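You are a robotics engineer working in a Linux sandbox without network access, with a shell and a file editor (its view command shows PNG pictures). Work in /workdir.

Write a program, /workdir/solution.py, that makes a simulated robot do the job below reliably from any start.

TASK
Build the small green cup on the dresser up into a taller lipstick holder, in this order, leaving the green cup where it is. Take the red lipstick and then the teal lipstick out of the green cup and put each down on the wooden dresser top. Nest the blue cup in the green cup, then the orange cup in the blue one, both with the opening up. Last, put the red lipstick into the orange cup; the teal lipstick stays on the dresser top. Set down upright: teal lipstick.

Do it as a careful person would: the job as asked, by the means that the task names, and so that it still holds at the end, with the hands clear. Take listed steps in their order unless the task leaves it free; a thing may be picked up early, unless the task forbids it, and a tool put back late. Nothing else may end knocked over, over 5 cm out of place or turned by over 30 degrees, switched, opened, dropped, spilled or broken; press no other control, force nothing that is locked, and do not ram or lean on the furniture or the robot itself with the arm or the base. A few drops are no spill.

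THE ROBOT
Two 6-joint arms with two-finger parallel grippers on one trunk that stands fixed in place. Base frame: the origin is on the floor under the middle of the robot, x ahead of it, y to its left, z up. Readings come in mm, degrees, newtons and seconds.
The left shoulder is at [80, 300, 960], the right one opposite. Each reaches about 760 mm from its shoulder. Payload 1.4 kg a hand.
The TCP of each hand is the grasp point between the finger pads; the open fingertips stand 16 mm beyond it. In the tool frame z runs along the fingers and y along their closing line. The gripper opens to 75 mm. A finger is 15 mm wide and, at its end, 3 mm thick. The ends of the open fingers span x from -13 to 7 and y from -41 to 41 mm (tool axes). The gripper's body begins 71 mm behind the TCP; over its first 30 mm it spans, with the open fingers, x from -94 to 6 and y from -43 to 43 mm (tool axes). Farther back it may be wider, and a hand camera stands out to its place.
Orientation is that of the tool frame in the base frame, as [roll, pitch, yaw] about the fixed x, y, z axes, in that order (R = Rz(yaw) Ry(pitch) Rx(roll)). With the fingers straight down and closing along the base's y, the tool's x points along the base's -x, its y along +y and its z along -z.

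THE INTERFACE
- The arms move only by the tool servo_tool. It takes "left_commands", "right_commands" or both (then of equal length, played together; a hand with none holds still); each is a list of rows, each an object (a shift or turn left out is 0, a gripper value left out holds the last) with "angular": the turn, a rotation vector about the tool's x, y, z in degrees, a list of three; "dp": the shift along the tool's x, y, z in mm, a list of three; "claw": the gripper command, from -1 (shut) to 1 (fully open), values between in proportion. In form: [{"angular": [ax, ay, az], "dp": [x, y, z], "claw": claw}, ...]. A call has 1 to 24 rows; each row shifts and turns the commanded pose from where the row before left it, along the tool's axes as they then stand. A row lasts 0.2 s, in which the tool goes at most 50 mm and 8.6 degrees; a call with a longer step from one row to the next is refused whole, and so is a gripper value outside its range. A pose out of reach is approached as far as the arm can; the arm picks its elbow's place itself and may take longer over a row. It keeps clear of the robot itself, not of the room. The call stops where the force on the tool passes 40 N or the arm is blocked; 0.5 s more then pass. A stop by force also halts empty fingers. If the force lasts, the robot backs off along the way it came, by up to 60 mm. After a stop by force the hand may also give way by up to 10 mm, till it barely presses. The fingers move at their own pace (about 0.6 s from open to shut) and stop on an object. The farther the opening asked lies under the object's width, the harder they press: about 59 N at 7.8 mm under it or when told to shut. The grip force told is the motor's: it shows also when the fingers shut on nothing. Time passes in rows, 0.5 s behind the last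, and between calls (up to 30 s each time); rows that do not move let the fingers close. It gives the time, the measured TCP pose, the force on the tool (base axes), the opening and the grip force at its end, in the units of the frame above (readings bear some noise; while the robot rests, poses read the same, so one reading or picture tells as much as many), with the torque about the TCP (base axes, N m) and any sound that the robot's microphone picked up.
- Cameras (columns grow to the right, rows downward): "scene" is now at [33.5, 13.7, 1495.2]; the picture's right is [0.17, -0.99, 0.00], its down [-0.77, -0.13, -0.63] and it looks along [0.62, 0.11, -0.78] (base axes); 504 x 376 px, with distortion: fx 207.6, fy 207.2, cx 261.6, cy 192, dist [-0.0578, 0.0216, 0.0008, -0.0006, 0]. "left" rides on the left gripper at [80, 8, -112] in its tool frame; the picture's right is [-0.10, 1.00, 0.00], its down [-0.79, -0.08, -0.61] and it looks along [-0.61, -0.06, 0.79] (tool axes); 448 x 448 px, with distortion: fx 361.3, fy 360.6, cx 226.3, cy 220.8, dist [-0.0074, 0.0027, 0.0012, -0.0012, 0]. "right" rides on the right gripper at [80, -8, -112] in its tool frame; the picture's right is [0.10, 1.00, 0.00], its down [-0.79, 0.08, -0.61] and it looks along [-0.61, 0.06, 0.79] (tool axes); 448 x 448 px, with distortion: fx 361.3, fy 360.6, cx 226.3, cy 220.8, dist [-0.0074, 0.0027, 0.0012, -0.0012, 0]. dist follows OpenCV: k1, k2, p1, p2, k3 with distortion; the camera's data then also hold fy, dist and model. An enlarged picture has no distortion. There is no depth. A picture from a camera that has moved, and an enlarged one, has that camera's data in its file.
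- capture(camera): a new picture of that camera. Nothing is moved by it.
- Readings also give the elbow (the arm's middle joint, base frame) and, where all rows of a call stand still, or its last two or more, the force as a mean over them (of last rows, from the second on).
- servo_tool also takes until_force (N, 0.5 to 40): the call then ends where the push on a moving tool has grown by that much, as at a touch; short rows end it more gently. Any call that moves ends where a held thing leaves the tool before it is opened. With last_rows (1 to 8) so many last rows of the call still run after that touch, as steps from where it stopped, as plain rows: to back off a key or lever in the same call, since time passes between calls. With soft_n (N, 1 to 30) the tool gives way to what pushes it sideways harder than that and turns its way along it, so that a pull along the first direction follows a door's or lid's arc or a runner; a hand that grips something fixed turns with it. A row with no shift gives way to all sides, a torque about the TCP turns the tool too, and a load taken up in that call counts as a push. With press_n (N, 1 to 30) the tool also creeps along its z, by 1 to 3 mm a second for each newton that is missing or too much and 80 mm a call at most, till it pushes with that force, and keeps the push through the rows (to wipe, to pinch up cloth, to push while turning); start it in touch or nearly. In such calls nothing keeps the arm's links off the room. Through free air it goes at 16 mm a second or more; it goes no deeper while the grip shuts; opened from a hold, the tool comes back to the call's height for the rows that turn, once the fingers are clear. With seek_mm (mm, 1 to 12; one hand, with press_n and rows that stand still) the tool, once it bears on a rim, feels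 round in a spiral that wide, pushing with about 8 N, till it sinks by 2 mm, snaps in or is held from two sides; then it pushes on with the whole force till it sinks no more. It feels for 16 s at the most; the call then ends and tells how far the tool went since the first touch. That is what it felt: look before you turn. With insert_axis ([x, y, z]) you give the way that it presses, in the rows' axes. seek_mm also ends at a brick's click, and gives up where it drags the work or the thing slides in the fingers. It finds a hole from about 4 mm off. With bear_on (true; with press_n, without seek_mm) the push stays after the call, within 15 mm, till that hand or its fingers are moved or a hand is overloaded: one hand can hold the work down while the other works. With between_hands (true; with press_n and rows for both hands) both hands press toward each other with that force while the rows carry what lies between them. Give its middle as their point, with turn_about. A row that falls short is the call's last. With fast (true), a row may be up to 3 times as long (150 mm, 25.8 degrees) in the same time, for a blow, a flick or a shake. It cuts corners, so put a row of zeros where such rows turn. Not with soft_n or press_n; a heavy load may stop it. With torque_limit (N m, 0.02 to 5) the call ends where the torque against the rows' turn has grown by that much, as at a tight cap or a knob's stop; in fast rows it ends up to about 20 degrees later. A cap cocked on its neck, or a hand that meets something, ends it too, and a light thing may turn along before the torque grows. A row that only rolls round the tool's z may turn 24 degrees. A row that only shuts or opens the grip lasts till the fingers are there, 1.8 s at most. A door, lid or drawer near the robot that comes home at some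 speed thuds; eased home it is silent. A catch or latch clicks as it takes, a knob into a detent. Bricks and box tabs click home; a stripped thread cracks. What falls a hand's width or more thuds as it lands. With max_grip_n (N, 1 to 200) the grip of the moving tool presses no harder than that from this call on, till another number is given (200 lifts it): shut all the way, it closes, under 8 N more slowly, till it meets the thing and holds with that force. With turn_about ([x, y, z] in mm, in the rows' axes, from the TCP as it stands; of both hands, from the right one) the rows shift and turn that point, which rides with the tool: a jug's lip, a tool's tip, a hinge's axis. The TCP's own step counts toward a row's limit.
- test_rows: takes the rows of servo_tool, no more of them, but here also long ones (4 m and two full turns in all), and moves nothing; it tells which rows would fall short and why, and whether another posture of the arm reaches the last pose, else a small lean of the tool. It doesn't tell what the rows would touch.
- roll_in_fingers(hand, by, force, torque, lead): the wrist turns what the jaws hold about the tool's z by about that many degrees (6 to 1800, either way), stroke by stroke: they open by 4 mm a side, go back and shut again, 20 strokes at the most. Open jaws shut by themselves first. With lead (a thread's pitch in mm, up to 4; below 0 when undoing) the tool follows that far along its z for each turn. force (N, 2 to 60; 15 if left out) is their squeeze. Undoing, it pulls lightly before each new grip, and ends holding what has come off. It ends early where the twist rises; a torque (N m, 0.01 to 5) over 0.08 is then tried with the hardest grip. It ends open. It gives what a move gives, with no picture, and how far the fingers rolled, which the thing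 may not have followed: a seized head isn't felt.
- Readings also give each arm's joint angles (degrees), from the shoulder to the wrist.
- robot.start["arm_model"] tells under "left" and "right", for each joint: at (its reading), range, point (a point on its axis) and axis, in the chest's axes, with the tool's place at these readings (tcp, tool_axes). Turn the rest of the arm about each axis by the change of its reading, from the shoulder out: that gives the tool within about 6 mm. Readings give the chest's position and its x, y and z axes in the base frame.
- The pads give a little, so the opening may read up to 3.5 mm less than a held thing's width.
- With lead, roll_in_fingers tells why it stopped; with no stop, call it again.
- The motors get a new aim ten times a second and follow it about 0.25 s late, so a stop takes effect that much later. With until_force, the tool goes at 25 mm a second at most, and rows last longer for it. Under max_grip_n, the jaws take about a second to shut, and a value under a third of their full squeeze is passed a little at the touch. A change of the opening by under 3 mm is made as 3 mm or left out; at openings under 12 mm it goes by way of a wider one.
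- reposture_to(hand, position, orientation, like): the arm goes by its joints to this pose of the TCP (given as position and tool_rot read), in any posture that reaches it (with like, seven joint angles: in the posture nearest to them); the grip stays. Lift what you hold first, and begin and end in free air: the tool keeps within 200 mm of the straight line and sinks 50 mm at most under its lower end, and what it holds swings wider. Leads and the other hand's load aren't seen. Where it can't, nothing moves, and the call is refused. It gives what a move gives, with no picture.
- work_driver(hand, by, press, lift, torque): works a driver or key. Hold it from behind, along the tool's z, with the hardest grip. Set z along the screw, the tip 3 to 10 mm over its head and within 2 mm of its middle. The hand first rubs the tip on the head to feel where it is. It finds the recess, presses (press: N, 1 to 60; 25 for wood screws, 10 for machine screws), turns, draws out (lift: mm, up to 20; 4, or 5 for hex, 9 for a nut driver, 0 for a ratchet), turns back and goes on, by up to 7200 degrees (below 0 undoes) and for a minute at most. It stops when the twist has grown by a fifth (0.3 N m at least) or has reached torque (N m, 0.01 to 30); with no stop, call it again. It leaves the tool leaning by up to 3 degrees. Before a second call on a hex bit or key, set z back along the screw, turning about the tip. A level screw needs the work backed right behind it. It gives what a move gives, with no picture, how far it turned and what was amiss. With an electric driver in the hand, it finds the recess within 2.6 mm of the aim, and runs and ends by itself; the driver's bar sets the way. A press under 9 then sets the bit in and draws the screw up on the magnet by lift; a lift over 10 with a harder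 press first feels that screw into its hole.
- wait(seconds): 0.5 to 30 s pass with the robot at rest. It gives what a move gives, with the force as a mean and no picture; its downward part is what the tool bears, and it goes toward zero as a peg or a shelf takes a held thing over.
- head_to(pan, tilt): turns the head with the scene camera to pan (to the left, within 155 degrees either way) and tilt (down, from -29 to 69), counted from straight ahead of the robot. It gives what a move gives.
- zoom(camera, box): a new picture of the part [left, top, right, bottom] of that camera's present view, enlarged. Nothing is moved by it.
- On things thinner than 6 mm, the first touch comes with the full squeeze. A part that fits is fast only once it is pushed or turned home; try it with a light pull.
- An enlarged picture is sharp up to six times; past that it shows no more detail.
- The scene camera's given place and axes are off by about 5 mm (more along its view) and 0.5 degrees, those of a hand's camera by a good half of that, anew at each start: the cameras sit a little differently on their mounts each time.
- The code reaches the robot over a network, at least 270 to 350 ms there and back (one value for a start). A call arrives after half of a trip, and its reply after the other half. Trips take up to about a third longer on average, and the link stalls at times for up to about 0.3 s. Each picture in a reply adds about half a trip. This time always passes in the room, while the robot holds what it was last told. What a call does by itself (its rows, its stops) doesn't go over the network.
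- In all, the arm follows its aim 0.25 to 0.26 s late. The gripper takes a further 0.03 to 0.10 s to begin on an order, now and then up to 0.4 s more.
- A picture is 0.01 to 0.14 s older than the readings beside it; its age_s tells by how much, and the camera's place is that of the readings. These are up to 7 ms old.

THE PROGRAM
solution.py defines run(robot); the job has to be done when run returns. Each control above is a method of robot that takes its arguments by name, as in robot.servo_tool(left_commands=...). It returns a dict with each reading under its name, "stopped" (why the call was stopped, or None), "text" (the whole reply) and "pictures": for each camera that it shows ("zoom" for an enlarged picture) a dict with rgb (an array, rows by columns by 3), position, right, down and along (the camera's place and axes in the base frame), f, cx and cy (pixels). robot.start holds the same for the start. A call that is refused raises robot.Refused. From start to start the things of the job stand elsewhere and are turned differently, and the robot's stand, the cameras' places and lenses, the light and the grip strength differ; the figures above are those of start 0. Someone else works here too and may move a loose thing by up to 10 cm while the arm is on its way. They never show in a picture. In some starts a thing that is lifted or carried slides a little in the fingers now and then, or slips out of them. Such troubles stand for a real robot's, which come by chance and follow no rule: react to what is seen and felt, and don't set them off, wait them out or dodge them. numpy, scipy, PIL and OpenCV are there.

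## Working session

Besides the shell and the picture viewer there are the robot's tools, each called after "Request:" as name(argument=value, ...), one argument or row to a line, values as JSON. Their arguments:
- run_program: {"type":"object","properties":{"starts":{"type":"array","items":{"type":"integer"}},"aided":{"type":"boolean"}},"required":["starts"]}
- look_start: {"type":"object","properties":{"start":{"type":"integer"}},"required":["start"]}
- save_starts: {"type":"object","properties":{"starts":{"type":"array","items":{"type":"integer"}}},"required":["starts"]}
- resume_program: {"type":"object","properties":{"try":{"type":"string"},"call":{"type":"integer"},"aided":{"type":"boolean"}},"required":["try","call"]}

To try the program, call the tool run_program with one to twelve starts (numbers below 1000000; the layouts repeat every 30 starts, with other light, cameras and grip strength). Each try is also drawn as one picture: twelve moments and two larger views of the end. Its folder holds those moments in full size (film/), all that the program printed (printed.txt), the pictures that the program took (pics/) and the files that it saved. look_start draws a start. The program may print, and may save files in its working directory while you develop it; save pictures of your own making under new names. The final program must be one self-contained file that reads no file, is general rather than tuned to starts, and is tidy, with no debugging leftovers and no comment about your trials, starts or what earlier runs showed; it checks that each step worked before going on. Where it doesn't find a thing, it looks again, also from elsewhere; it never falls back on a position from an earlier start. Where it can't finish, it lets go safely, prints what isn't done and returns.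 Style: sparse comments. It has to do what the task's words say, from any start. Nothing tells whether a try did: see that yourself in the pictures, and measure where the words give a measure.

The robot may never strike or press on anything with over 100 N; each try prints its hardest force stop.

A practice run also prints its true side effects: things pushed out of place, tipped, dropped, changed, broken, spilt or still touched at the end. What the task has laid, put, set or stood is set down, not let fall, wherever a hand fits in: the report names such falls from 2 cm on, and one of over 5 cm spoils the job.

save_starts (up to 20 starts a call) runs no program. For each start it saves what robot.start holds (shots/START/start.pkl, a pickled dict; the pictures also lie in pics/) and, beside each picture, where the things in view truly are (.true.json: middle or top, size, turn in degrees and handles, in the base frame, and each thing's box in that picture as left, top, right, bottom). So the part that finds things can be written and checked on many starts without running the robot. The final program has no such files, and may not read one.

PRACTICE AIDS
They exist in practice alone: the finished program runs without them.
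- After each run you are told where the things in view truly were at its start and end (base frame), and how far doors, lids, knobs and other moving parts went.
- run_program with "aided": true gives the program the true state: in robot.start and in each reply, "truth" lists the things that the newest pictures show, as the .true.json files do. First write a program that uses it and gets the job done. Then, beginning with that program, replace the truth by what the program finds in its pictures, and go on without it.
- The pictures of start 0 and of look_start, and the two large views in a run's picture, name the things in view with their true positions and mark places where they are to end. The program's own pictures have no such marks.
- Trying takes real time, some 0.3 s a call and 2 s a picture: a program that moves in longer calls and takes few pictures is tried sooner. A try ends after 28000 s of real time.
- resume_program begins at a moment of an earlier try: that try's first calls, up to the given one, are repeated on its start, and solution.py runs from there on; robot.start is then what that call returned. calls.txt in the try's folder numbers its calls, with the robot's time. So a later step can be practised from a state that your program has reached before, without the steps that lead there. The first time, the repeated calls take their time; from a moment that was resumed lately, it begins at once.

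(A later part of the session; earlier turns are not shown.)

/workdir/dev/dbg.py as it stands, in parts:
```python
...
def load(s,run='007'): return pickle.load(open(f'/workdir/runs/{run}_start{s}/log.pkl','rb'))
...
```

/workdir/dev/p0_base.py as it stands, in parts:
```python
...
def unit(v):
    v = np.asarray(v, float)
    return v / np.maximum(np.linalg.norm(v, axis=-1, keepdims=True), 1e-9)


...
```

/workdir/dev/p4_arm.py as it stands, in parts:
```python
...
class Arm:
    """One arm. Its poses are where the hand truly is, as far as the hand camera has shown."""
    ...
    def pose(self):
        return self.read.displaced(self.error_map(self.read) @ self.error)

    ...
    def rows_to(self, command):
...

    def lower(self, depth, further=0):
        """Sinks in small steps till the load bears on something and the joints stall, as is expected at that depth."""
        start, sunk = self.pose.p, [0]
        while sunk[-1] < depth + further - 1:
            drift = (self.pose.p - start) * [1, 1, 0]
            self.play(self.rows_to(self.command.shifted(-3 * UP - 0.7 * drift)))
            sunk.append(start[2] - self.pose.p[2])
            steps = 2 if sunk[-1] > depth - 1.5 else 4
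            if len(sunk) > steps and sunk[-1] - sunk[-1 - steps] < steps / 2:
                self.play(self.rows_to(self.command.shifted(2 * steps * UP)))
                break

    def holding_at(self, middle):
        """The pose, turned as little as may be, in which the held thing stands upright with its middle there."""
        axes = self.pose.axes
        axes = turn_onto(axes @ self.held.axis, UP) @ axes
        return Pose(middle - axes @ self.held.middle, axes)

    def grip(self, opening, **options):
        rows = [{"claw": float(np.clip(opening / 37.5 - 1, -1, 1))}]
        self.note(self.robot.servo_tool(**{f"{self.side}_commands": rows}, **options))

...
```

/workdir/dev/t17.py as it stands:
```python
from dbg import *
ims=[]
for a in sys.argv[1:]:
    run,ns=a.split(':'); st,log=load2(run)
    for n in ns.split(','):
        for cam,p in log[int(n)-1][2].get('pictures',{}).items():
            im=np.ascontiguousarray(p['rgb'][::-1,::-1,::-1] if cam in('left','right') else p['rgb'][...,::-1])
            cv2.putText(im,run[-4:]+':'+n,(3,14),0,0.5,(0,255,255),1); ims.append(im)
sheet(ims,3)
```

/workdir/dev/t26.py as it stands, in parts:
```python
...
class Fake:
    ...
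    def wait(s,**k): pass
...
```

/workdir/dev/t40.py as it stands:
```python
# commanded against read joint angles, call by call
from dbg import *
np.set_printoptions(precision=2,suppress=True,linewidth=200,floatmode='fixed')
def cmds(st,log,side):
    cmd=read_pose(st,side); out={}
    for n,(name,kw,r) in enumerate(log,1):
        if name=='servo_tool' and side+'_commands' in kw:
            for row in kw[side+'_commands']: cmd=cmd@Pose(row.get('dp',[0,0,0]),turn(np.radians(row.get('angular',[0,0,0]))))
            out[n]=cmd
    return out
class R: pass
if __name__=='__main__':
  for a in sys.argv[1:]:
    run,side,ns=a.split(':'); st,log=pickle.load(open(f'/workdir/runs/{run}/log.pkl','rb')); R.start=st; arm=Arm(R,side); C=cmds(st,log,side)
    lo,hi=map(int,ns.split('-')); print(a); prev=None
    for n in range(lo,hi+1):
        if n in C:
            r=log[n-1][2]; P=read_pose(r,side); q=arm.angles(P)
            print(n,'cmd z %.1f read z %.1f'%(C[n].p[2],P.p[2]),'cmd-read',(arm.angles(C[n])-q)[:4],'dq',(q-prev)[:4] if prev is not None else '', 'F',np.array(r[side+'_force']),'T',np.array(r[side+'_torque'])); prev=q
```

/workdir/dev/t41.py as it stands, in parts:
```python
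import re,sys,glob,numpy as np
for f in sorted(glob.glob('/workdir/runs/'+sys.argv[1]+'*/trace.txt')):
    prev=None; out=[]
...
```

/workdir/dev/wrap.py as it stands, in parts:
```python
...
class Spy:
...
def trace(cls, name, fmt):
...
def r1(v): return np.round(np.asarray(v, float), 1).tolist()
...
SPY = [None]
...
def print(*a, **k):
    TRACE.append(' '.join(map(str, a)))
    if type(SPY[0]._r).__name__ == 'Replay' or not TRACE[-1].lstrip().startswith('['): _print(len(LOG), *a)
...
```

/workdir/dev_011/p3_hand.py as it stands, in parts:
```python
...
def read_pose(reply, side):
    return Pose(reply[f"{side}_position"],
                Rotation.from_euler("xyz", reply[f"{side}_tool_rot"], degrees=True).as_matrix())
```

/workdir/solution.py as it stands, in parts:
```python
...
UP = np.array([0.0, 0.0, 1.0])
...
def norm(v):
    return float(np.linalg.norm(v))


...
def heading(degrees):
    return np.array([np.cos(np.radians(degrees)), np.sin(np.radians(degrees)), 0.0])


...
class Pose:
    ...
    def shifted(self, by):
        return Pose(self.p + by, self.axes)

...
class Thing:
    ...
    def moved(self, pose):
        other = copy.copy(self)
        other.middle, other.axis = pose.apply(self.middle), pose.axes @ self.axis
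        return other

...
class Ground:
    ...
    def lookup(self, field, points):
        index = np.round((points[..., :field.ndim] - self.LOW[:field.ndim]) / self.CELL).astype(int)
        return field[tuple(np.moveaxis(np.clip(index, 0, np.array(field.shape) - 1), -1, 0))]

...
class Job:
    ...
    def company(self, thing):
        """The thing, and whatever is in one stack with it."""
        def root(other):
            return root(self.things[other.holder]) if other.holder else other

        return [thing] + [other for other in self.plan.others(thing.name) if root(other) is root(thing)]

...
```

View /workdir/pics/z.png

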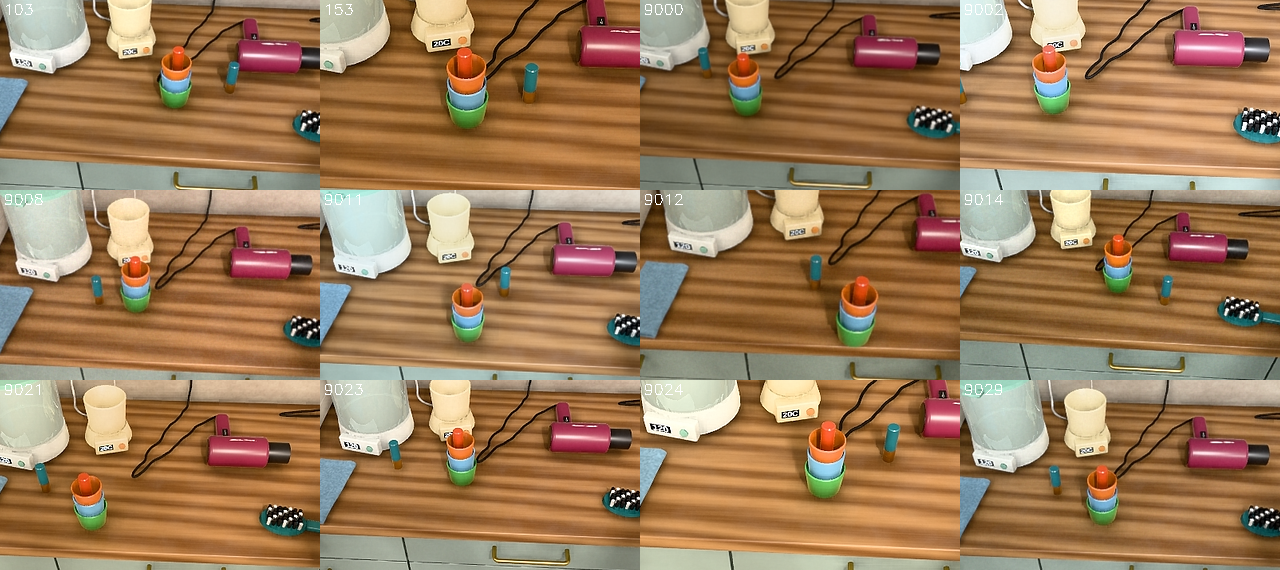

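```bash
cd /workdir/dev; grep -B10 -A14 "^\[107\]" ../runs/019_start9002/trace.txt | cut -c1-250; grep -B5 -A3 "^\[21\]" ../runs/019_start9000/trace.txt | cut -c1-250; python3 t17.py 019_start9002:102,105,107 019_start9000:19,21,23
```

```text
[95]   look True [547.8, -99.2, 908.5] az -15 tilt 70 err [-19.7, 4.8, 5.5] sc [0.76] chi 0 n [132.0]
[96]     move 1 miss [0.4, -1.6, 3.3] 0.7
[97]   look True [581.8, -112.4, 894.2] az -15 tilt 71 err [-21.8, 2.6, 5.2] sc [0.71] chi 1 n [130.0]
[98]     move 1 miss [1.0, -1.0, 2.1] 0.5
[99]     move 1 miss [0.9, 0.5, 0.9] 0.1
[100]   look True [610.4, -114.3, 882.4] az -15 tilt 70 err [-21.7, 2.2, 5.0] sc [0.88] chi 0 n [128.0]
[102]     move 1 miss [0.7, 0.2, -6.1] 0.8
[103]   look None [609.7, -113.0, 903.8] az -15 tilt 68 err [-21.5, 2.1, 5.0] held [16.9, -0.1, 8.3] lean 4.0 [0.53, 0.69, 2.72, 9.43]
[103] took orange left [609.4, -115.7, 882.7] az -15 tilt 70 opening 54.0
[106]     move 2 miss [-1.2, -1.4, -6.1] 0.6
[107]   look True [586.9, 225.0, 984.1] az -15 tilt 71 err [-19.7, 6.9, 5.1] sc [0.9] chi 2 n [127.0] held [8.0, -1.4, 15.8] lean 4.2 [0.18, 0.94, 4.69, 11.69]
[108]     move 2 miss [-1.3, -0.3, -0.5] 0.2
[109]     move 1 miss [-1.2, -0.4, -2.0] 0.3
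[110]     move 1 miss [-0.9, 0.4, -2.0] 0.3
[111]   look True [638.5, 144.3, 967.7] az -15 tilt 68 err [-19.0, 5.0, 5.7] sc [0.92] chi 0 n [114.0] held [8.0, -1.4, 15.7] lean 0.2 [1.0, 1.0, 0.13, 0.15]
[112]     move 1 miss [-0.3, -0.9, 1.7] 0.1
[113]   look True [637.0, 144.3, 971.6] az -15 tilt 68 err [-19.2, 4.4, 5.1] sc [0.92] chi 0 n [117.0] held [7.9, -1.4, 16.0] lean 0.2 [0.98, 0.95, 0.35, 0.2]
[114]     move 1 miss [0.1, -0.8, 1.8] 0.2
[115]   look True [637.1, 145.0, 952.8] az -16 tilt 68 err [-19.0, 4.0, 5.9] sc [0.91] chi 0 n [71.0] held [8.0, -1.4, 15.8] lean 0.4 [1.0, 0.9, 1.09, 0.23]
[119]     lower of 9.4: [-1.9, -5.4, -8.0, -9.8] middle [649.0, 140.8, 929.6] side [0.9, -0.0] lean 0.6 Fz [2.2, 1.6, 1.5, 2.0]
[121]     move 1 miss [0.8, 0.2, 4.6] 0.4
[122]     move 1 miss [1.6, -0.5, 2.5] 1.0
[122] let go at [648.5, 141.8, 930.0] in blue
[125] survey green:None[649.2, 140.8, 865.3]/0/0.96 blue:green[647.8, 140.5, 894.8]/1/0.93 orange:blue[648.0, 140.6, 928.3]/1/0.94 teal:None[651.8, 320.3, 877.4]/0/0.95 red:None[650.8, 256.9, 877.1]/0/0.95
[126]     move 1 miss [-1.7, -0.8, -2.3] 0.5
[15]   look True [652.4, 125.9, 911.9] az -30 tilt 65 err [3.9, 3.1, -9.5] sc [0.95, 0.89] chi 0 n [88.0, 43.0]
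[17]     move 1 miss [-4.1, -0.6, -7.3] 1.5
[18]   look None [642.1, 128.9, 971.8] az -30 tilt 69 err [4.8, 2.9, -9.5] held [20.7, 0.1, 19.1] lean 4.7 [0.94, 0.92, 1.41, 0.5]
[18] took red left [653.1, 126.7, 911.8] az -30 tilt 65 opening 20.4
[20]     move 2 miss [-0.6, -0.2, -1.5] 0.3
[21]   look None [685.2, 36.1, 932.3] az -8 tilt 64 err [2.3, 4.4, -9.0] held [25.8, -0.1, 20.5] lean 1.7 [0.42, 0.82, 1.34, 5.28]
[22]     move 1 miss [-0.1, -0.2, -1.2] 0.5
[23]   look None [685.5, 36.2, 916.7] az -8 tilt 65 err [2.3, 4.5, -9.0] held [25.9, -0.1, 20.5] lean 0.5 [0.78, 0.78, 0.91, 0.55]
[29]     lower of 7.2: [-0.1, -4.7, -5.7, -5.8, -5.4, -5.6] middle [698.8, 32.9, 879.2] side [5.5, -2.4] lean 2.3 Fz [1.0, 1.3, 1.4, 2.0, 2.5, 0.1]
```

```bash
cd /workdir/dev; python3 t17.py 019_start9002:100,103,107 019_start9000:15,18,21
```

```text
(no output)
```

View /workdir/pics/z.png

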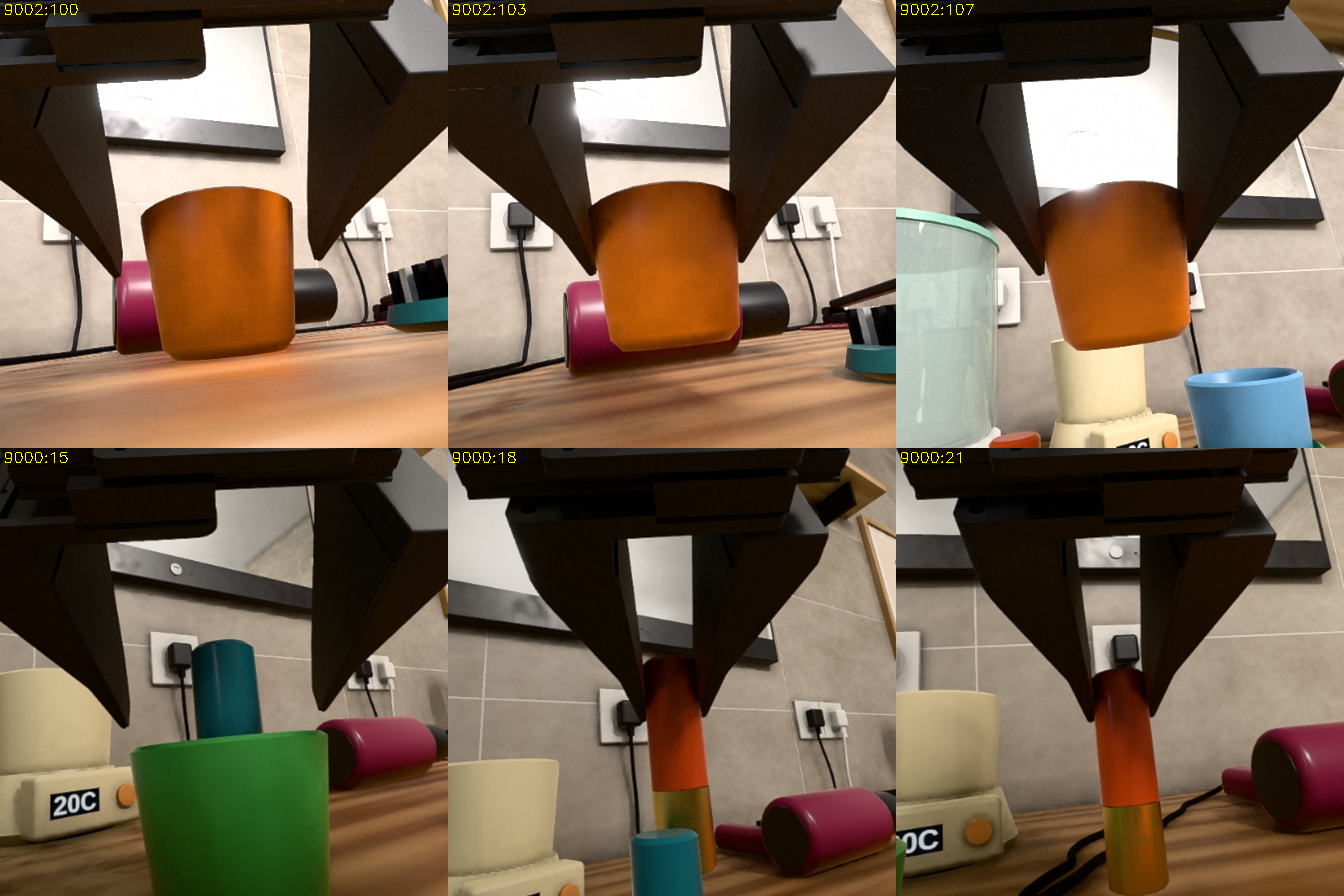

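```bash
cd /workdir/dev; cat > t42.py <<'E'
import re
from t40 import *
for f in sorted(glob.glob('/workdir/runs/'+sys.argv[1]+'*/trace.txt'))[:int(sys.argv[2])]:
    st,log=pickle.load(open(f.replace('trace.txt','log.pkl'),'rb'))
    for line in open(f):
        m=re.match(r'\[(\d+)\]\s+lower of ([\d.]+): (\[.*?\]) middle (\[.*?\])',line)
        if m and eval(m[4])[2]<885:
            n=int(m[1]); k=len(eval(m[3])); side=list(log[n-1][1])[0].split('_')[0]; C=cmds(st,log,side); R.start=st; arm=Arm(R,side)
            P0=read_pose(log[n-k-2][2],side); out=unit((P0.p-arm.base)*[1,1,0]); s=''
            for i in range(n-k+1,n+2):
                P=read_pose(log[i-1][2],side); d=P.p-P0.p; c=C[i].p-C[n-k-1].p
                s+=f' ({d@out:.1f},{d[2]:.1f}|{c@out:.0f})'
            print(f.split('/')[-2][-4:],n,m[2],s)
E
python3 t42.py 019 8
```

```text
t103 28 7.0  (0.1,-4.9|0) (-0.5,-7.3|-1) (-0.5,-7.8|-2) (0.4,-8.3|-2) (0.6,-8.6|-3) (0.6,-8.2|-3) (0.6,-8.4|-3)
t103 54 7.6  (0.4,-1.8|0) (0.2,-5.6|-0) (-0.3,-9.2|-1) (0.6,-8.8|-1) (1.4,-9.0|-1) (1.2,-9.0|-1) (0.5,-10.5|-1)
t153 36 4.2  (-0.9,-4.1|0) (-0.7,-5.9|0) (0.6,-6.6|-0) (3.4,-6.4|-1) (3.5,-6.3|-1) (1.1,-8.2|-1)
t153 64 8.7  (-0.0,-2.8|0) (-0.3,-4.9|-1) (-0.6,-7.2|-2) (0.3,-8.9|-2) (1.3,-9.2|-3) (2.4,-9.0|-5) (2.4,-9.0|-5) (-2.7,-18.3|-5)
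9000 29 7.2  (0.7,-0.7|-0) (-0.5,-5.3|-1) (-0.1,-6.3|-2) (1.1,-6.4|-3) (3.1,-6.0|-4) (3.0,-6.2|-4) (-3.3,-16.9|-4)
9000 63 5.4  (-0.7,-3.7|0) (0.1,-5.1|-0) (0.9,-5.3|-1) (2.0,-5.4|-2) (2.0,-5.0|-2) (0.5,-7.6|-2)
9002 29 6.4  (0.0,-1.6|0) (0.8,-3.4|-0) (1.5,-6.9|-1) (3.8,-7.4|-3) (3.0,-7.4|-6) (3.0,-7.3|-6) (-1.3,-11.2|-6)
9002 56 7.5  (0.5,-2.0|0) (-1.4,-6.8|-1) (-0.5,-7.2|-0) (1.5,-7.7|-0) (1.5,-7.5|-0) (1.5,-7.7|-0)
9008 32 11.5  (0.1,-2.4|-0) (-0.2,-6.0|-1) (-1.4,-11.3|-1) (-1.2,-13.2|-1) (-0.2,-13.5|-0) (0.9,-13.3|-1) (1.0,-13.2|-1) (1.0,-13.3|-1)
9008 58 7.4  (0.1,-3.9|-0) (-0.1,-7.3|-1) (0.3,-8.7|-1) (1.1,-8.5|-2) (2.6,-9.0|-3) (2.7,-8.9|-3) (1.0,-11.1|-3)
9011 28 4.5  (0.8,-1.5|-0) (1.9,-4.2|-1) (5.0,-4.7|-3) (3.9,-4.6|-7) (3.9,-4.6|-7) (-2.9,-10.0|-7)
9011 64 9.6  (-0.3,-3.4|-0) (-1.3,-7.7|-1) (-1.5,-10.2|-1) (-0.6,-11.4|-1) (0.5,-11.7|-2) (1.8,-11.8|-3) (1.8,-11.4|-3) (-0.6,-16.1|-3)
9012 29 4.0  (-0.6,-3.6|0) (0.2,-4.0|-0) (1.5,-3.8|-2) (1.6,-3.4|-2) (1.9,-2.8|-2)
9012 54 3.5  (0.2,-2.2|-0) (0.7,-4.2|-1) (1.8,-4.4|-2) (4.2,-4.1|-4) (4.1,-3.9|-4) (-0.3,-10.1|-4)
9014 27 7.5  (0.7,-2.2|-0) (-0.2,-6.5|-1) (1.1,-7.4|-2) (3.1,-6.9|-3) (3.0,-6.5|-3) (-1.2,-14.9|-3)
9014 62 8.2  (0.3,-2.3|0) (-1.2,-7.5|-1) (-0.5,-7.4|-1) (1.1,-7.4|-2) (1.0,-7.2|-2) (-0.8,-9.8|-2)
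```

```bash
cd /workdir/dev; python3 - <<'E'
s=open('p4_arm.py').read()
old=s[s.index("    def lower(self, depth, further=0):"):s.index("    def holding_at(self, middle):")]
s=s.replace(old,'''    def lower(self, depth, further=0):
        """Sinks in small steps till the load bears on something and the joints stall, as is expected at that depth."""
        start, sunk, commands = self.pose.p, [0], [self.command.shifted(3 * UP), self.command]
        while sunk[-1] < depth + further - 1:
            commands.append(self.command.shifted(-3 * UP - 0.7 * (self.pose.p - start) * [1, 1, 0]))
            self.play(self.rows_to(commands[-1]))
            sunk.append(start[2] - self.pose.p[2])
            steps = 2 if sunk[-1] > depth - 1.5 else 4
            if len(sunk) > steps and sunk[-1] - sunk[-1 - steps] < 0.6 * steps:
                self.play(self.rows_to(commands[-2 - steps]))
                break

''')
open('p4_arm.py','w').write(s)
E
cat > inject.py <<'E'


# ---- fault injection, dev only
def inject(robot):
    key = int(abs(robot.start['left_position'][0] * 10 + robot.start['right_position'][1] * 70 + robot.start['left_position'][2] * 130))
    rng = np.random.default_rng(key)
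    MODE = '@MODE@'
    state = dict(n=0, done=0)
    steps = sorted(rng.choice(5, 2, replace=False)) if MODE == 'move' else [int(v) for v in '@STEPS@'.split(',')][key % len('@STEPS@'.split(',')):][:1]
    transfer0 = Job.transfer
    def transfer(job, name, cup):
        order = [('red', None), ('teal', None), ('blue', 'green'), ('orange', 'blue'), ('red', 'orange')]
        state['step'] = order.index((name, cup)) if (name, cup) in order else -1
        if MODE == 'move' and state['step'] in steps:
            steps.remove(state['step'])
            victim = job.things[cup if cup and rng.random() < 0.5 else name]
            group = job.company(victim)
            for _ in range(200):
                by = heading(rng.uniform(0, 360)) * rng.uniform(30, 100)
                at = victim.middle + by
                if job.plan.ground.lookup(job.plan.ground.bare, at) > 45 and at[0] < 700 and all(t in group or norm((t.middle - at)[:2]) > 85 for t in job.things.values()): break
            else: by = np.zeros(3)
            for t in group: t.middle = t.middle + by
            print('INJECT belief of', [t.name for t in group], 'off by', r1(by), 'in step', name, cup)
        return transfer0(job, name, cup)
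    Job.transfer = transfer
    play0 = Arm.play
    def play(arm, rows):
        if MODE == 'drop' and arm.held and len(rows) > 7 and state.get('step') in steps:
            state['n'] += 1
            if state['n'] == 2 or len(rows) > 11:
                steps.clear(); k = int(len(rows) * rng.uniform(0.15, 0.8))
                play0(arm, rows[:k]); print('INJECT drop of', arm.held.name, r1(arm.held.moved(arm.pose).foot))
                arm.grip(arm.opening + 10); arm.robot.wait(seconds=0.5); arm.grip(0)
                return play0(arm, rows[k:])
        return play0(arm, rows)
    Arm.play = play
_run2 = run
def run(robot):
    SPY[0] = Spy(robot); inject(robot); _run2(robot)
E
cat > mki.sh <<'E'
cd /workdir/dev; cat p[0-9]_*.py wrap.py > ../solution.py; sed "s/@MODE@/$1/; s/@STEPS@/$2/g" inject.py >> ../solution.py; python3 -m py_compile ../solution.py; cp ../solution.py sol_$3.py
E
bash mki.sh move 0 020
```

```text
(no output)
```

Request:
run_program(
  starts=[1,3,6,7,18,21],
)

```text
start 1: the program ran to its end; ended at 320 s after 184 calls; force stops 0; side effects: none; picture: runs/020_start1/film.png
truly, at the start (base frame, mm): dressing counter top [630.0, -100.0, 840.0], turned -90.0 degrees; dosing cup middle [672.0, 114.0, 870.0], turned 109.0 degrees; stacking cup middle [560.0, 77.0, 865.0], turned 3.0 degrees; stacking cup middle [571.0, -65.0, 865.0], turned 159.0 degrees; hairbrush middle [610.0, -348.0, 854.0], turned -10.0 degrees; face cloth middle [630.0, 371.0, 846.0], its own corners [[546.0, 427.0, 843.0], [546.0, 423.0, 849.0], [723.0, 399.0, 849.0], [723.0, 403.0, 843.0]], 53% lying open; lid middle [559.0, 89.0, 897.0], turned 3.0 degrees; lid middle [561.0, 65.0, 897.0], turned 3.0 degrees; dresser left top drawer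 middle [724.0, 467.0, 723.0], slid to 0.0 (shut 0.0, open 335.0); dresser middle top drawer middle [724.0, -100.0, 723.0], slid to 0.0 (shut 0.0, open 335.0); hair dryer middle [857.0, -238.0, 876.0], turned -90.0 degrees
truly, at the end (base frame, mm): lipstick middle [557.0, 74.0, 939.0], turned 48.0 degrees; dressing counter top [630.0, -100.0, 840.0], turned -90.0 degrees; lipstick middle [643.0, -1.0, 874.0], turned -19.0 degrees; dosing cup middle [559.0, 76.0, 894.0], turned 100.0 degrees; stacking cup middle [560.0, 76.0, 865.0], turned 3.0 degrees; stacking cup middle [558.0, 76.0, 924.0], turned 171.0 degrees; hairbrush middle [610.0, -348.0, 854.0], turned -10.0 degrees; face cloth middle [630.0, 371.0, 846.0], its own corners [[546.0, 427.0, 843.0], [546.0, 423.0, 849.0], [723.0, 399.0, 849.0], [723.0, 403.0, 843.0]], 53% lying open; lid middle [557.0, 74.0, 956.0], turned 48.0 degrees; face cloth middle [630.0, 581.0, 846.0], its own corners [[534.0, 613.0, 843.0], [535.0, 610.0, 849.0], [712.0, 633.0, 849.0], [711.0, 636.0, 843.0]], 53% lying open
truly, parts that move: dresser left top drawer slides from 0 (shut) to 335 (open) mm: 0 at the start, 0 to 0 on the way, 0 at the end; dresser middle top drawer slides from 0 (shut) to 335 (open) mm: 0 at the start, 0 to 0 on the way, 0 at the end; bottle steriliser lid turns from 0 (shut) to 100 (open) degrees: -0 at the start, -0 to -0 on the way, -0 at the end; hot towel cabinet switch turns from 0 (shut) to 18 (open) degrees: -0 at the start, -0 to -0 on the way, -0 at the end; hair dryer switch turns from 0 (shut) to 18 (open) degrees: -0 at the start, -0 to -0 on the way, -0 at the end; steriliser button slides from 0 (shut) to 3 (open) mm: -0 at the start, -0 to -0 on the way, -0 at the end; bottle warmer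 button slides from 0 (shut) to 3 (open) mm: -0 at the start, -0 to -0 on the way, -0 at the end; dresser middle second drawer slides from 0 (shut) to 335 (open) mm: 0 at the start, 0 to 0 on the way, 0 at the end
9 INJECT belief of ['red', 'green', 'teal'] off by [34.5, -40.6, 0.0] in step red None
11 Looking again: something does not stand where it did.
48 INJECT belief of ['teal', 'green'] off by [35.8, 4.0, 0.0] in step teal None
50 Looking again: the teal one is not where it was.

start 3: the program ran to its end; ended at 328 s after 184 calls; force stops 0; side effects: none; picture: runs/020_start3/film.png
truly, at the start (base frame, mm): dosing cup middle [555.0, 155.0, 870.0], turned 112.0 degrees; stacking cup middle [604.0, 45.0, 865.0], turned 24.0 degrees; stacking cup middle [563.0, -79.0, 865.0], turned -41.0 degrees; hairbrush middle [560.0, -348.0, 854.0], turned -10.0 degrees; face cloth middle [580.0, 371.0, 846.0], its own corners [[496.0, 427.0, 843.0], [496.0, 423.0, 849.0], [673.0, 399.0, 849.0], [673.0, 403.0, 843.0]], 53% lying open; lid middle [599.0, 56.0, 897.0], turned 24.0 degrees; face cloth middle [580.0, 581.0, 846.0], its own corners [[484.0, 613.0, 843.0], [485.0, 610.0, 849.0], [662.0, 633.0, 849.0], [661.0, 636.0, 843.0]], 53% lying open; lid middle [609.0, 35.0, 897.0], turned 24.0 degrees; dresser left top drawer middle [674.0, 467.0, 723.0], slid to 0.0 (shut 0.0, open 335.0); hair dryer middle [807.0, -238.0, 876.0], turned -90.0 degrees; dresser middle top drawer middle [674.0, -100.0, 723.0], slid to 0.0 (shut 0.0, open 335.0); bottle steriliser middle [797.0, 291.0, 945.0], turned -102.0 degrees; hot towel cabinet door middle [689.0, 578.0, 981.0], turned to 0.0 degrees (shut 0.0, open 110.0); bottle steriliser lid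 middle [798.0, 290.0, 1058.0], turned to -0.0 degrees (shut 0.0, open 100.0); clip-in hair piece middle [572.0, -703.0, 841.0], its own corners [[537.0, -590.0, 841.0], [530.0, -811.0, 841.0], [600.0, -816.0, 842.0], [607.0, -595.0, 841.0]], 100% lying open; dresser left second drawer middle [672.0, 467.0, 577.0], slid to 0.0 (shut 0.0, open 335.0)
truly, at the end (base frame, mm): dressing counter top [580.0, -100.0, 840.0], turned -90.0 degrees; lipstick middle [668.0, -83.0, 874.0], turned 18.0 degrees; dosing cup middle [605.0, 46.0, 894.0], turned 104.0 degrees; stacking cup middle [606.0, 46.0, 865.0], turned 26.0 degrees; stacking cup middle [604.0, 46.0, 924.0], turned -38.0 degrees; hairbrush middle [560.0, -348.0, 854.0], turned -10.0 degrees; face cloth middle [580.0, 371.0, 846.0], its own corners [[496.0, 427.0, 843.0], [496.0, 423.0, 849.0], [673.0, 399.0, 849.0], [673.0, 403.0, 843.0]], 53% lying open; face cloth middle [580.0, 581.0, 846.0], its own corners [[484.0, 613.0, 843.0], [485.0, 610.0, 849.0], [662.0, 633.0, 849.0], [661.0, 636.0, 843.0]], 53% lying open; lid middle [602.0, 44.0, 956.0], turned 78.0 degrees; hot towel cabinet switch middle [696.0, 470.0, 867.0], turned to -0.0 degrees (shut 0.0, open 18.0)
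truly, parts that move: dresser left top drawer slides from 0 (shut) to 335 (open) mm: 0 at the start, 0 to 0 on the way, 0 at the end; dresser middle top drawer slides from 0 (shut) to 335 (open) mm: 0 at the start, 0 to 0 on the way, 0 at the end; hot towel cabinet door turns from 0 (shut) to 110 (open) degrees: 0 at the start, 0 to 0 on the way, 0 at the end; bottle steriliser lid turns from 0 (shut) to 100 (open) degrees: -0 at the start, -0 to -0 on the way, -0 at the end; dresser left second drawer slides from 0 (shut) to 335 (open) mm: 0 at the start, 0 to 0 on the way, 0 at the end; hot towel cabinet switch turns from 0 (shut) to 18 (open) degrees: -0 at the start, -0 to -0 on the way, -0 at the end; steriliser button slides from 0 (shut) to 3 (open) mm: -0 at the start, -0 to -0 on the way, -0 at the end; bottle warmer button slides from 0 (shut) to 3 (open) mm: -0 at the start, -0 to -0 on the way, -0 at the end
9 INJECT belief of ['red', 'green', 'teal'] off by [20.0, -28.1, 0.0] in step red None
42 Looking again: the fingers have not closed on the teal one.
148 INJECT belief of ['red'] off by [32.8, 1.7, 0.0] in step red orange
152 Looking again: the red one is not where it was.

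start 6: the program ran to its end; ended at 306 s after 192 calls; force stops 0; side effects: none; picture: runs/020_start6/film.png
truly, at the start (base frame, mm): dressing counter top [580.0, -100.0, 840.0], turned -90.0 degrees; dosing cup middle [529.0, 188.0, 870.0], turned 64.0 degrees; stacking cup middle [534.0, 69.0, 865.0], turned -29.0 degrees; stacking cup middle [605.0, -187.0, 865.0], turned -81.0 degrees; hairbrush middle [560.0, -348.0, 854.0], turned -10.0 degrees; face cloth middle [580.0, 371.0, 846.0], its own corners [[496.0, 427.0, 843.0], [496.0, 423.0, 849.0], [673.0, 399.0, 849.0], [673.0, 403.0, 843.0]], 53% lying open; lid middle [540.0, 79.0, 897.0], turned -29.0 degrees; lid middle [528.0, 59.0, 897.0], turned -29.0 degrees; face cloth middle [580.0, 581.0, 846.0], its own corners [[484.0, 613.0, 843.0], [485.0, 610.0, 849.0], [662.0, 633.0, 849.0], [661.0, 636.0, 843.0]], 53% lying open; dresser left top drawer middle [674.0, 467.0, 723.0], slid to 0.0 (shut 0.0, open 335.0); hair dryer middle [807.0, -238.0, 876.0], turned -90.0 degrees; dresser middle top drawer middle [674.0, -100.0, 723.0], slid to 0.0 (shut 0.0, open 335.0); bottle steriliser middle [797.0, 291.0, 945.0], turned -102.0 degrees; hot towel cabinet door middle [689.0, 578.0, 981.0], turned to 0.0 degrees (shut 0.0, open 110.0); bottle steriliser lid middle [798.0, 290.0, 1058.0], turned to -0.0 degrees (shut 0.0, open 100.0); dresser left second drawer middle [672.0, 467.0, 577.0], slid to 0.0 (shut 0.0, open 335.0)
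truly, at the end (base frame, mm): dressing counter top [580.0, -100.0, 840.0], turned -90.0 degrees; lipstick middle [633.0, -7.0, 874.0], turned -36.0 degrees; dosing cup middle [532.0, 64.0, 894.0], turned 48.0 degrees; stacking cup middle [533.0, 64.0, 865.0], turned -29.0 degrees; stacking cup middle [531.0, 64.0, 931.0], turned -35.0 degrees; hairbrush middle [560.0, -348.0, 854.0], turned -10.0 degrees; face cloth middle [580.0, 371.0, 846.0], its own corners [[496.0, 427.0, 843.0], [496.0, 423.0, 849.0], [673.0, 399.0, 849.0], [673.0, 403.0, 843.0]], 53% lying open; lid middle [526.0, 65.0, 963.0], turned 18.0 degrees; face cloth middle [580.0, 581.0, 846.0], its own corners [[484.0, 613.0, 843.0], [485.0, 610.0, 849.0], [662.0, 633.0, 849.0], [661.0, 636.0, 843.0]], 53% lying open; hot towel cabinet switch middle [696.0, 470.0, 867.0], turned to -0.0 degrees (shut 0.0, open 18.0)
truly, parts that move: dresser left top drawer slides from 0 (shut) to 335 (open) mm: 0 at the start, 0 to 0 on the way, 0 at the end; dresser middle top drawer slides from 0 (shut) to 335 (open) mm: 0 at the start, 0 to 0 on the way, 0 at the end; hot towel cabinet door turns from 0 (shut) to 110 (open) degrees: 0 at the start, 0 to 0 on the way, 0 at the end; bottle steriliser lid turns from 0 (shut) to 100 (open) degrees: -0 at the start, -0 to -0 on the way, -0 at the end; dresser left second drawer slides from 0 (shut) to 335 (open) mm: 0 at the start, 0 to 0 on the way, 0 at the end; steriliser button slides from 0 (shut) to 3 (open) mm: -0 at the start, -0 to -0 on the way, -0 at the end; hot towel cabinet switch turns from 0 (shut) to 18 (open) degrees: -0 at the start, -0 to -0 on the way, -0 at the end; hair dryer switch turns from 0 (shut) to 18 (open) degrees: -0 at the start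, -0 to -0 on the way, -0 at the end
71 INJECT belief of ['green'] off by [34.2, -16.2, 0.0] in step blue green
82 Looking again: the green one is not where it was.
122 INJECT belief of ['blue', 'green'] off by [29.0, -18.8, 0.0] in step orange blue
137 Looking again: something does not stand where it did.

start 7: the program ran to its end; ended at 311 s after 181 calls; force stops 0; side effects: none; picture: runs/020_start7/film.png
truly, at the start (base frame, mm): dosing cup middle [559.0, 75.0, 870.0], turned -9.0 degrees; stacking cup middle [517.0, -8.0, 865.0], turned 99.0 degrees; stacking cup middle [523.0, -141.0, 865.0], turned -155.0 degrees; face cloth middle [530.0, 321.0, 846.0], its own corners [[446.0, 377.0, 843.0], [446.0, 373.0, 849.0], [623.0, 349.0, 849.0], [623.0, 353.0, 843.0]], 53% lying open; hairbrush middle [510.0, -398.0, 854.0], turned -10.0 degrees; face cloth middle [530.0, 531.0, 846.0], its own corners [[434.0, 563.0, 843.0], [435.0, 560.0, 849.0], [612.0, 583.0, 849.0], [611.0, 586.0, 843.0]], 53% lying open; dresser left top drawer middle [624.0, 417.0, 723.0], slid to 0.0 (shut 0.0, open 335.0); lid middle [506.0, -10.0, 897.0], turned 99.0 degrees; dresser middle top drawer middle [624.0, -150.0, 723.0], slid to 0.0 (shut 0.0, open 335.0); hair dryer middle [757.0, -288.0, 876.0], turned -90.0 degrees; lid middle [528.0, -6.0, 897.0], turned 99.0 degrees; hot towel cabinet door middle [639.0, 528.0, 981.0], turned to 0.0 degrees (shut 0.0, open 110.0); bottle steriliser middle [747.0, 241.0, 945.0], turned -102.0 degrees; hair dryer switch middle [764.0, -240.0, 877.0], turned to -0.0 degrees (shut 0.0, open 18.0); bottle steriliser lid middle [748.0, 240.0, 1058.0], turned to -0.0 degrees (shut 0.0, open 100.0); dresser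 left second drawer middle [622.0, 417.0, 577.0], slid to 0.0 (shut 0.0, open 335.0)
truly, at the end (base frame, mm): lipstick middle [513.0, -14.0, 945.0], turned 105.0 degrees; dressing counter top [530.0, -150.0, 840.0], turned -90.0 degrees; lipstick middle [655.0, 75.0, 874.0], turned 106.0 degrees; dosing cup middle [514.0, -10.0, 894.0], turned -15.0 degrees; stacking cup middle [514.0, -10.0, 865.0], turned 100.0 degrees; stacking cup middle [513.0, -11.0, 930.0], turned -149.0 degrees; hairbrush middle [510.0, -398.0, 854.0], turned -10.0 degrees; face cloth middle [530.0, 321.0, 846.0], its own corners [[446.0, 377.0, 843.0], [446.0, 373.0, 849.0], [623.0, 349.0, 849.0], [623.0, 353.0, 843.0]], 53% lying open; face cloth middle [530.0, 531.0, 846.0], its own corners [[434.0, 563.0, 843.0], [435.0, 560.0, 849.0], [612.0, 583.0, 849.0], [611.0, 586.0, 843.0]], 53% lying open; hot towel cabinet switch middle [646.0, 420.0, 867.0], turned to -0.0 degrees (shut 0.0, open 18.0); hot towel cabinet door middle [639.0, 528.0, 981.0], turned to 0.0 degrees (shut 0.0, open 110.0); lid middle [513.0, -14.0, 962.0], turned 105.0 degrees; dresser left top drawer middle [624.0, 417.0, 723.0], slid to 0.0 (shut 0.0, open 335.0); hair dryer middle [757.0, -288.0, 876.0], turned -90.0 degrees; dresser middle top drawer middle [624.0, -150.0, 723.0], slid to 0.0 (shut 0.0, open 335.0)
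truly, parts that move: dresser left top drawer slides from 0 (shut) to 335 (open) mm: 0 at the start, 0 to 0 on the way, 0 at the end; dresser middle top drawer slides from 0 (shut) to 335 (open) mm: 0 at the start, 0 to 0 on the way, 0 at the end; hot towel cabinet door turns from 0 (shut) to 110 (open) degrees: 0 at the start, 0 to 0 on the way, 0 at the end; hair dryer switch turns from 0 (shut) to 18 (open) degrees: -0 at the start, -0 to -0 on the way, -0 at the end; bottle steriliser lid turns from 0 (shut) to 100 (open) degrees: -0 at the start, -0 to -0 on the way, -0 at the end; dresser left second drawer slides from 0 (shut) to 335 (open) mm: 0 at the start, 0 to 0 on the way, 0 at the end; dresser middle second drawer slides from 0 (shut) to 335 (open) mm: 0 at the start, 0 to 0 on the way, 0 at the end; hot towel cabinet switch turns from 0 (shut) to 18 (open) degrees: -0 at the start, -0 to -0 on the way, -0 at the end
68 INJECT belief of ['green'] off by [2.6, -37.7, 0.0] in step blue green
75 Looking again: something does not stand where it did.
115 INJECT belief of ['blue', 'green'] off by [28.3, 61.2, 0.0] in step orange blue
124 Looking again: something does not stand where it did.

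start 18: the program ran to its end; ended at 306 s after 171 calls; force stops 0; side effects: none; picture: runs/020_start18/film.png
truly, at the start (base frame, mm): dressing counter top [580.0, -100.0, 840.0], turned -90.0 degrees; dosing cup middle [604.0, 262.0, 870.0], turned -159.0 degrees; stacking cup middle [618.0, 15.0, 865.0], turned -34.0 degrees; stacking cup middle [622.0, -87.0, 865.0], turned 39.0 degrees; hairbrush middle [560.0, -348.0, 854.0], turned -10.0 degrees; face cloth middle [580.0, 371.0, 846.0], its own corners [[496.0, 427.0, 843.0], [496.0, 423.0, 849.0], [673.0, 399.0, 849.0], [673.0, 403.0, 843.0]], 53% lying open; face cloth middle [580.0, 581.0, 846.0], its own corners [[484.0, 613.0, 843.0], [485.0, 610.0, 849.0], [662.0, 633.0, 849.0], [661.0, 636.0, 843.0]], 53% lying open; hot towel cabinet switch middle [696.0, 470.0, 867.0], turned to -0.0 degrees (shut 0.0, open 18.0); lid middle [624.0, 25.0, 897.0], turned -34.0 degrees; dresser left top drawer middle [674.0, 467.0, 723.0], slid to 0.0 (shut 0.0, open 335.0); lid middle [612.0, 5.0, 897.0], turned -34.0 degrees; hair dryer middle [807.0, -238.0, 876.0], turned -90.0 degrees; dresser middle top drawer middle [674.0, -100.0, 723.0], slid to 0.0 (shut 0.0, open 335.0); bottle steriliser middle [797.0, 291.0, 945.0], turned -102.0 degrees; hot towel cabinet door middle [689.0, 578.0, 981.0], turned to 0.0 degrees (shut 0.0, open 110.0); bottle steriliser lid middle [798.0, 290.0, 1058.0], turned to -0.0 degrees (shut 0.0, open 100.0)
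truly, at the end (base frame, mm): lipstick middle [617.0, 12.0, 940.0], turned -34.0 degrees; dressing counter top [580.0, -100.0, 840.0], turned -90.0 degrees; lipstick middle [684.0, 104.0, 874.0], turned -19.0 degrees; dosing cup middle [617.0, 14.0, 895.0], turned 164.0 degrees; stacking cup middle [617.0, 14.0, 865.0], turned -35.0 degrees; stacking cup middle [617.0, 13.0, 925.0], turned 54.0 degrees; hairbrush middle [560.0, -348.0, 854.0], turned -10.0 degrees; face cloth middle [580.0, 371.0, 846.0], its own corners [[496.0, 427.0, 843.0], [496.0, 423.0, 849.0], [673.0, 399.0, 849.0], [673.0, 403.0, 843.0]], 53% lying open; face cloth middle [580.0, 581.0, 846.0], its own corners [[484.0, 613.0, 843.0], [485.0, 610.0, 849.0], [662.0, 633.0, 849.0], [661.0, 636.0, 843.0]], 53% lying open; hot towel cabinet switch middle [696.0, 470.0, 867.0], turned to -0.0 degrees (shut 0.0, open 18.0)
truly, parts that move: hot towel cabinet switch turns from 0 (shut) to 18 (open) degrees: -0 at the start, -0 to -0 on the way, -0 at the end; dresser left top drawer slides from 0 (shut) to 335 (open) mm: 0 at the start, 0 to 0 on the way, 0 at the end; dresser middle top drawer slides from 0 (shut) to 335 (open) mm: 0 at the start, 0 to 0 on the way, 0 at the end; hot towel cabinet door turns from 0 (shut) to 110 (open) degrees: 0 at the start, 0 to 0 on the way, 0 at the end; bottle steriliser lid turns from 0 (shut) to 100 (open) degrees: -0 at the start, -0 to -0 on the way, -0 at the end; steriliser button slides from 0 (shut) to 3 (open) mm: -0 at the start, -0 to -0 on the way, -0 at the end; bottle warmer button slides from 0 (shut) to 3 (open) mm: -0 at the start, -0 to -0 on the way, -0 at the end; dresser middle second drawer slides from 0 (shut) to 335 (open) mm: 0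 at the start, 0 to 0 on the way, 0 at the end
9 INJECT belief of ['red', 'green', 'teal'] off by [57.3, 3.7, 0.0] in step red None
11 Looking again: the red one is not where it was.
57 INJECT belief of ['teal', 'green'] off by [47.0, 46.8, 0.0] in step teal None
59 Looking again: the teal one is not where it was.

start 21: the program ran to its end; ended at 308 s after 171 calls; force stops 0; side effects: none; picture: runs/020_start21/film.png
truly, at the start (base frame, mm): dressing counter top [580.0, -50.0, 840.0], turned -90.0 degrees; dosing cup middle [544.0, 261.0, 870.0], turned -49.0 degrees; stacking cup middle [557.0, 150.0, 865.0], turned 90.0 degrees; stacking cup middle [568.0, -117.0, 865.0], turned 118.0 degrees; hairbrush middle [560.0, -298.0, 854.0], turned -10.0 degrees; lid middle [545.0, 150.0, 897.0], turned 90.0 degrees; face cloth middle [580.0, 421.0, 846.0], its own corners [[496.0, 477.0, 843.0], [496.0, 473.0, 849.0], [673.0, 449.0, 849.0], [673.0, 453.0, 843.0]], 53% lying open; lid middle [569.0, 150.0, 897.0], turned 90.0 degrees; dresser left top drawer middle [674.0, 517.0, 723.0], slid to 0.0 (shut 0.0, open 335.0); hair dryer middle [807.0, -188.0, 876.0], turned -90.0 degrees; clip-in hair piece middle [572.0, -653.0, 841.0], its own corners [[537.0, -540.0, 841.0], [530.0, -761.0, 841.0], [600.0, -766.0, 842.0], [607.0, -545.0, 841.0]], 100% lying open; bottle steriliser middle [797.0, 341.0, 945.0], turned -102.0 degrees; dresser middle top drawer middle [674.0, -50.0, 723.0], slid to 0.0 (shut 0.0, open 335.0); straightener arm middle [787.0, -500.0, 889.0], turned to -0.0 degrees (shut 0.0, open 8.0); heat-proof mat middle [785.0, -500.0, 842.0], turned -90.0 degrees; bottle steriliser lid middle [798.0, 340.0, 1058.0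], turned to -0.0 degrees (shut 0.0, open 100.0)
truly, at the end (base frame, mm): lipstick middle [555.0, 150.0, 946.0], turned 90.0 degrees; dressing counter top [580.0, -50.0, 840.0], turned -90.0 degrees; lipstick middle [625.0, 74.0, 874.0], turned 81.0 degrees; dosing cup middle [558.0, 149.0, 894.0], turned -64.0 degrees; stacking cup middle [558.0, 149.0, 865.0], turned 89.0 degrees; stacking cup middle [557.0, 149.0, 931.0], turned 141.0 degrees; hairbrush middle [560.0, -298.0, 854.0], turned -10.0 degrees; face cloth middle [580.0, 421.0, 846.0], its own corners [[496.0, 477.0, 843.0], [496.0, 473.0, 849.0], [673.0, 449.0, 849.0], [673.0, 453.0, 843.0]], 53% lying open; lid middle [555.0, 150.0, 963.0], turned 90.0 degrees; steriliser button middle [695.0, 334.0, 866.0], slid to -0.0 (shut 0.0, open 3.0); face cloth middle [580.0, 631.0, 846.0], its own corners [[484.0, 663.0, 843.0], [485.0, 660.0, 849.0], [662.0, 683.0, 849.0], [661.0, 686.0, 843.0]], 53% lying open; lid middle [625.0, 74.0, 891.0], turned 81.0 degrees; clip-in hair piece middle [572.0, -653.0, 841.0], its own corners [[537.0, -540.0, 841.0], [530.0, -761.0, 841.0], [600.0, -766.0, 842.0], [607.0, -545.0, 841.0]], 100% lying open; hot towel cabinet switch middle [696.0, 520.0, 867.0], turned to -0.0 degrees (shut 0.0, open 18.0)
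truly, parts that move: dresser left top drawer slides from 0 (shut) to 335 (open) mm: 0 at the start, 0 to 0 on the way, 0 at the end; dresser middle top drawer slides from 0 (shut) to 335 (open) mm: 0 at the start, 0 to 0 on the way, 0 at the end; straightener arm turns from 0 (shut) to 8 (open) degrees: -0 at the start, -0 to -0 on the way, -0 at the end; bottle steriliser lid turns from 0 (shut) to 100 (open) degrees: -0 at the start, -0 to -0 on the way, -0 at the end; dresser right top drawer slides from 0 (shut) to 335 (open) mm: 0 at the start, 0 to 0 on the way, 0 at the end; hot towel cabinet switch turns from 0 (shut) to 18 (open) degrees: -0 at the start, -0 to -0 on the way, -0 at the end; steriliser button slides from 0 (shut) to 3 (open) mm: -0 at the start, -0 to -0 on the way, -0 at the end; bottle warmer button slides from 0 (shut) to 3 (open) mm: -0 at the start, -0 to -0 on the way, -0 at the end
37 INJECT belief of ['teal', 'green'] off by [26.0, -22.4, 0.0] in step teal None
39 Looking again: something does not stand where it did.
102 INJECT belief of ['orange'] off by [46.5, 53.2, 0.0] in step orange blue
104 Looking again: the orange one is not where it was.
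```

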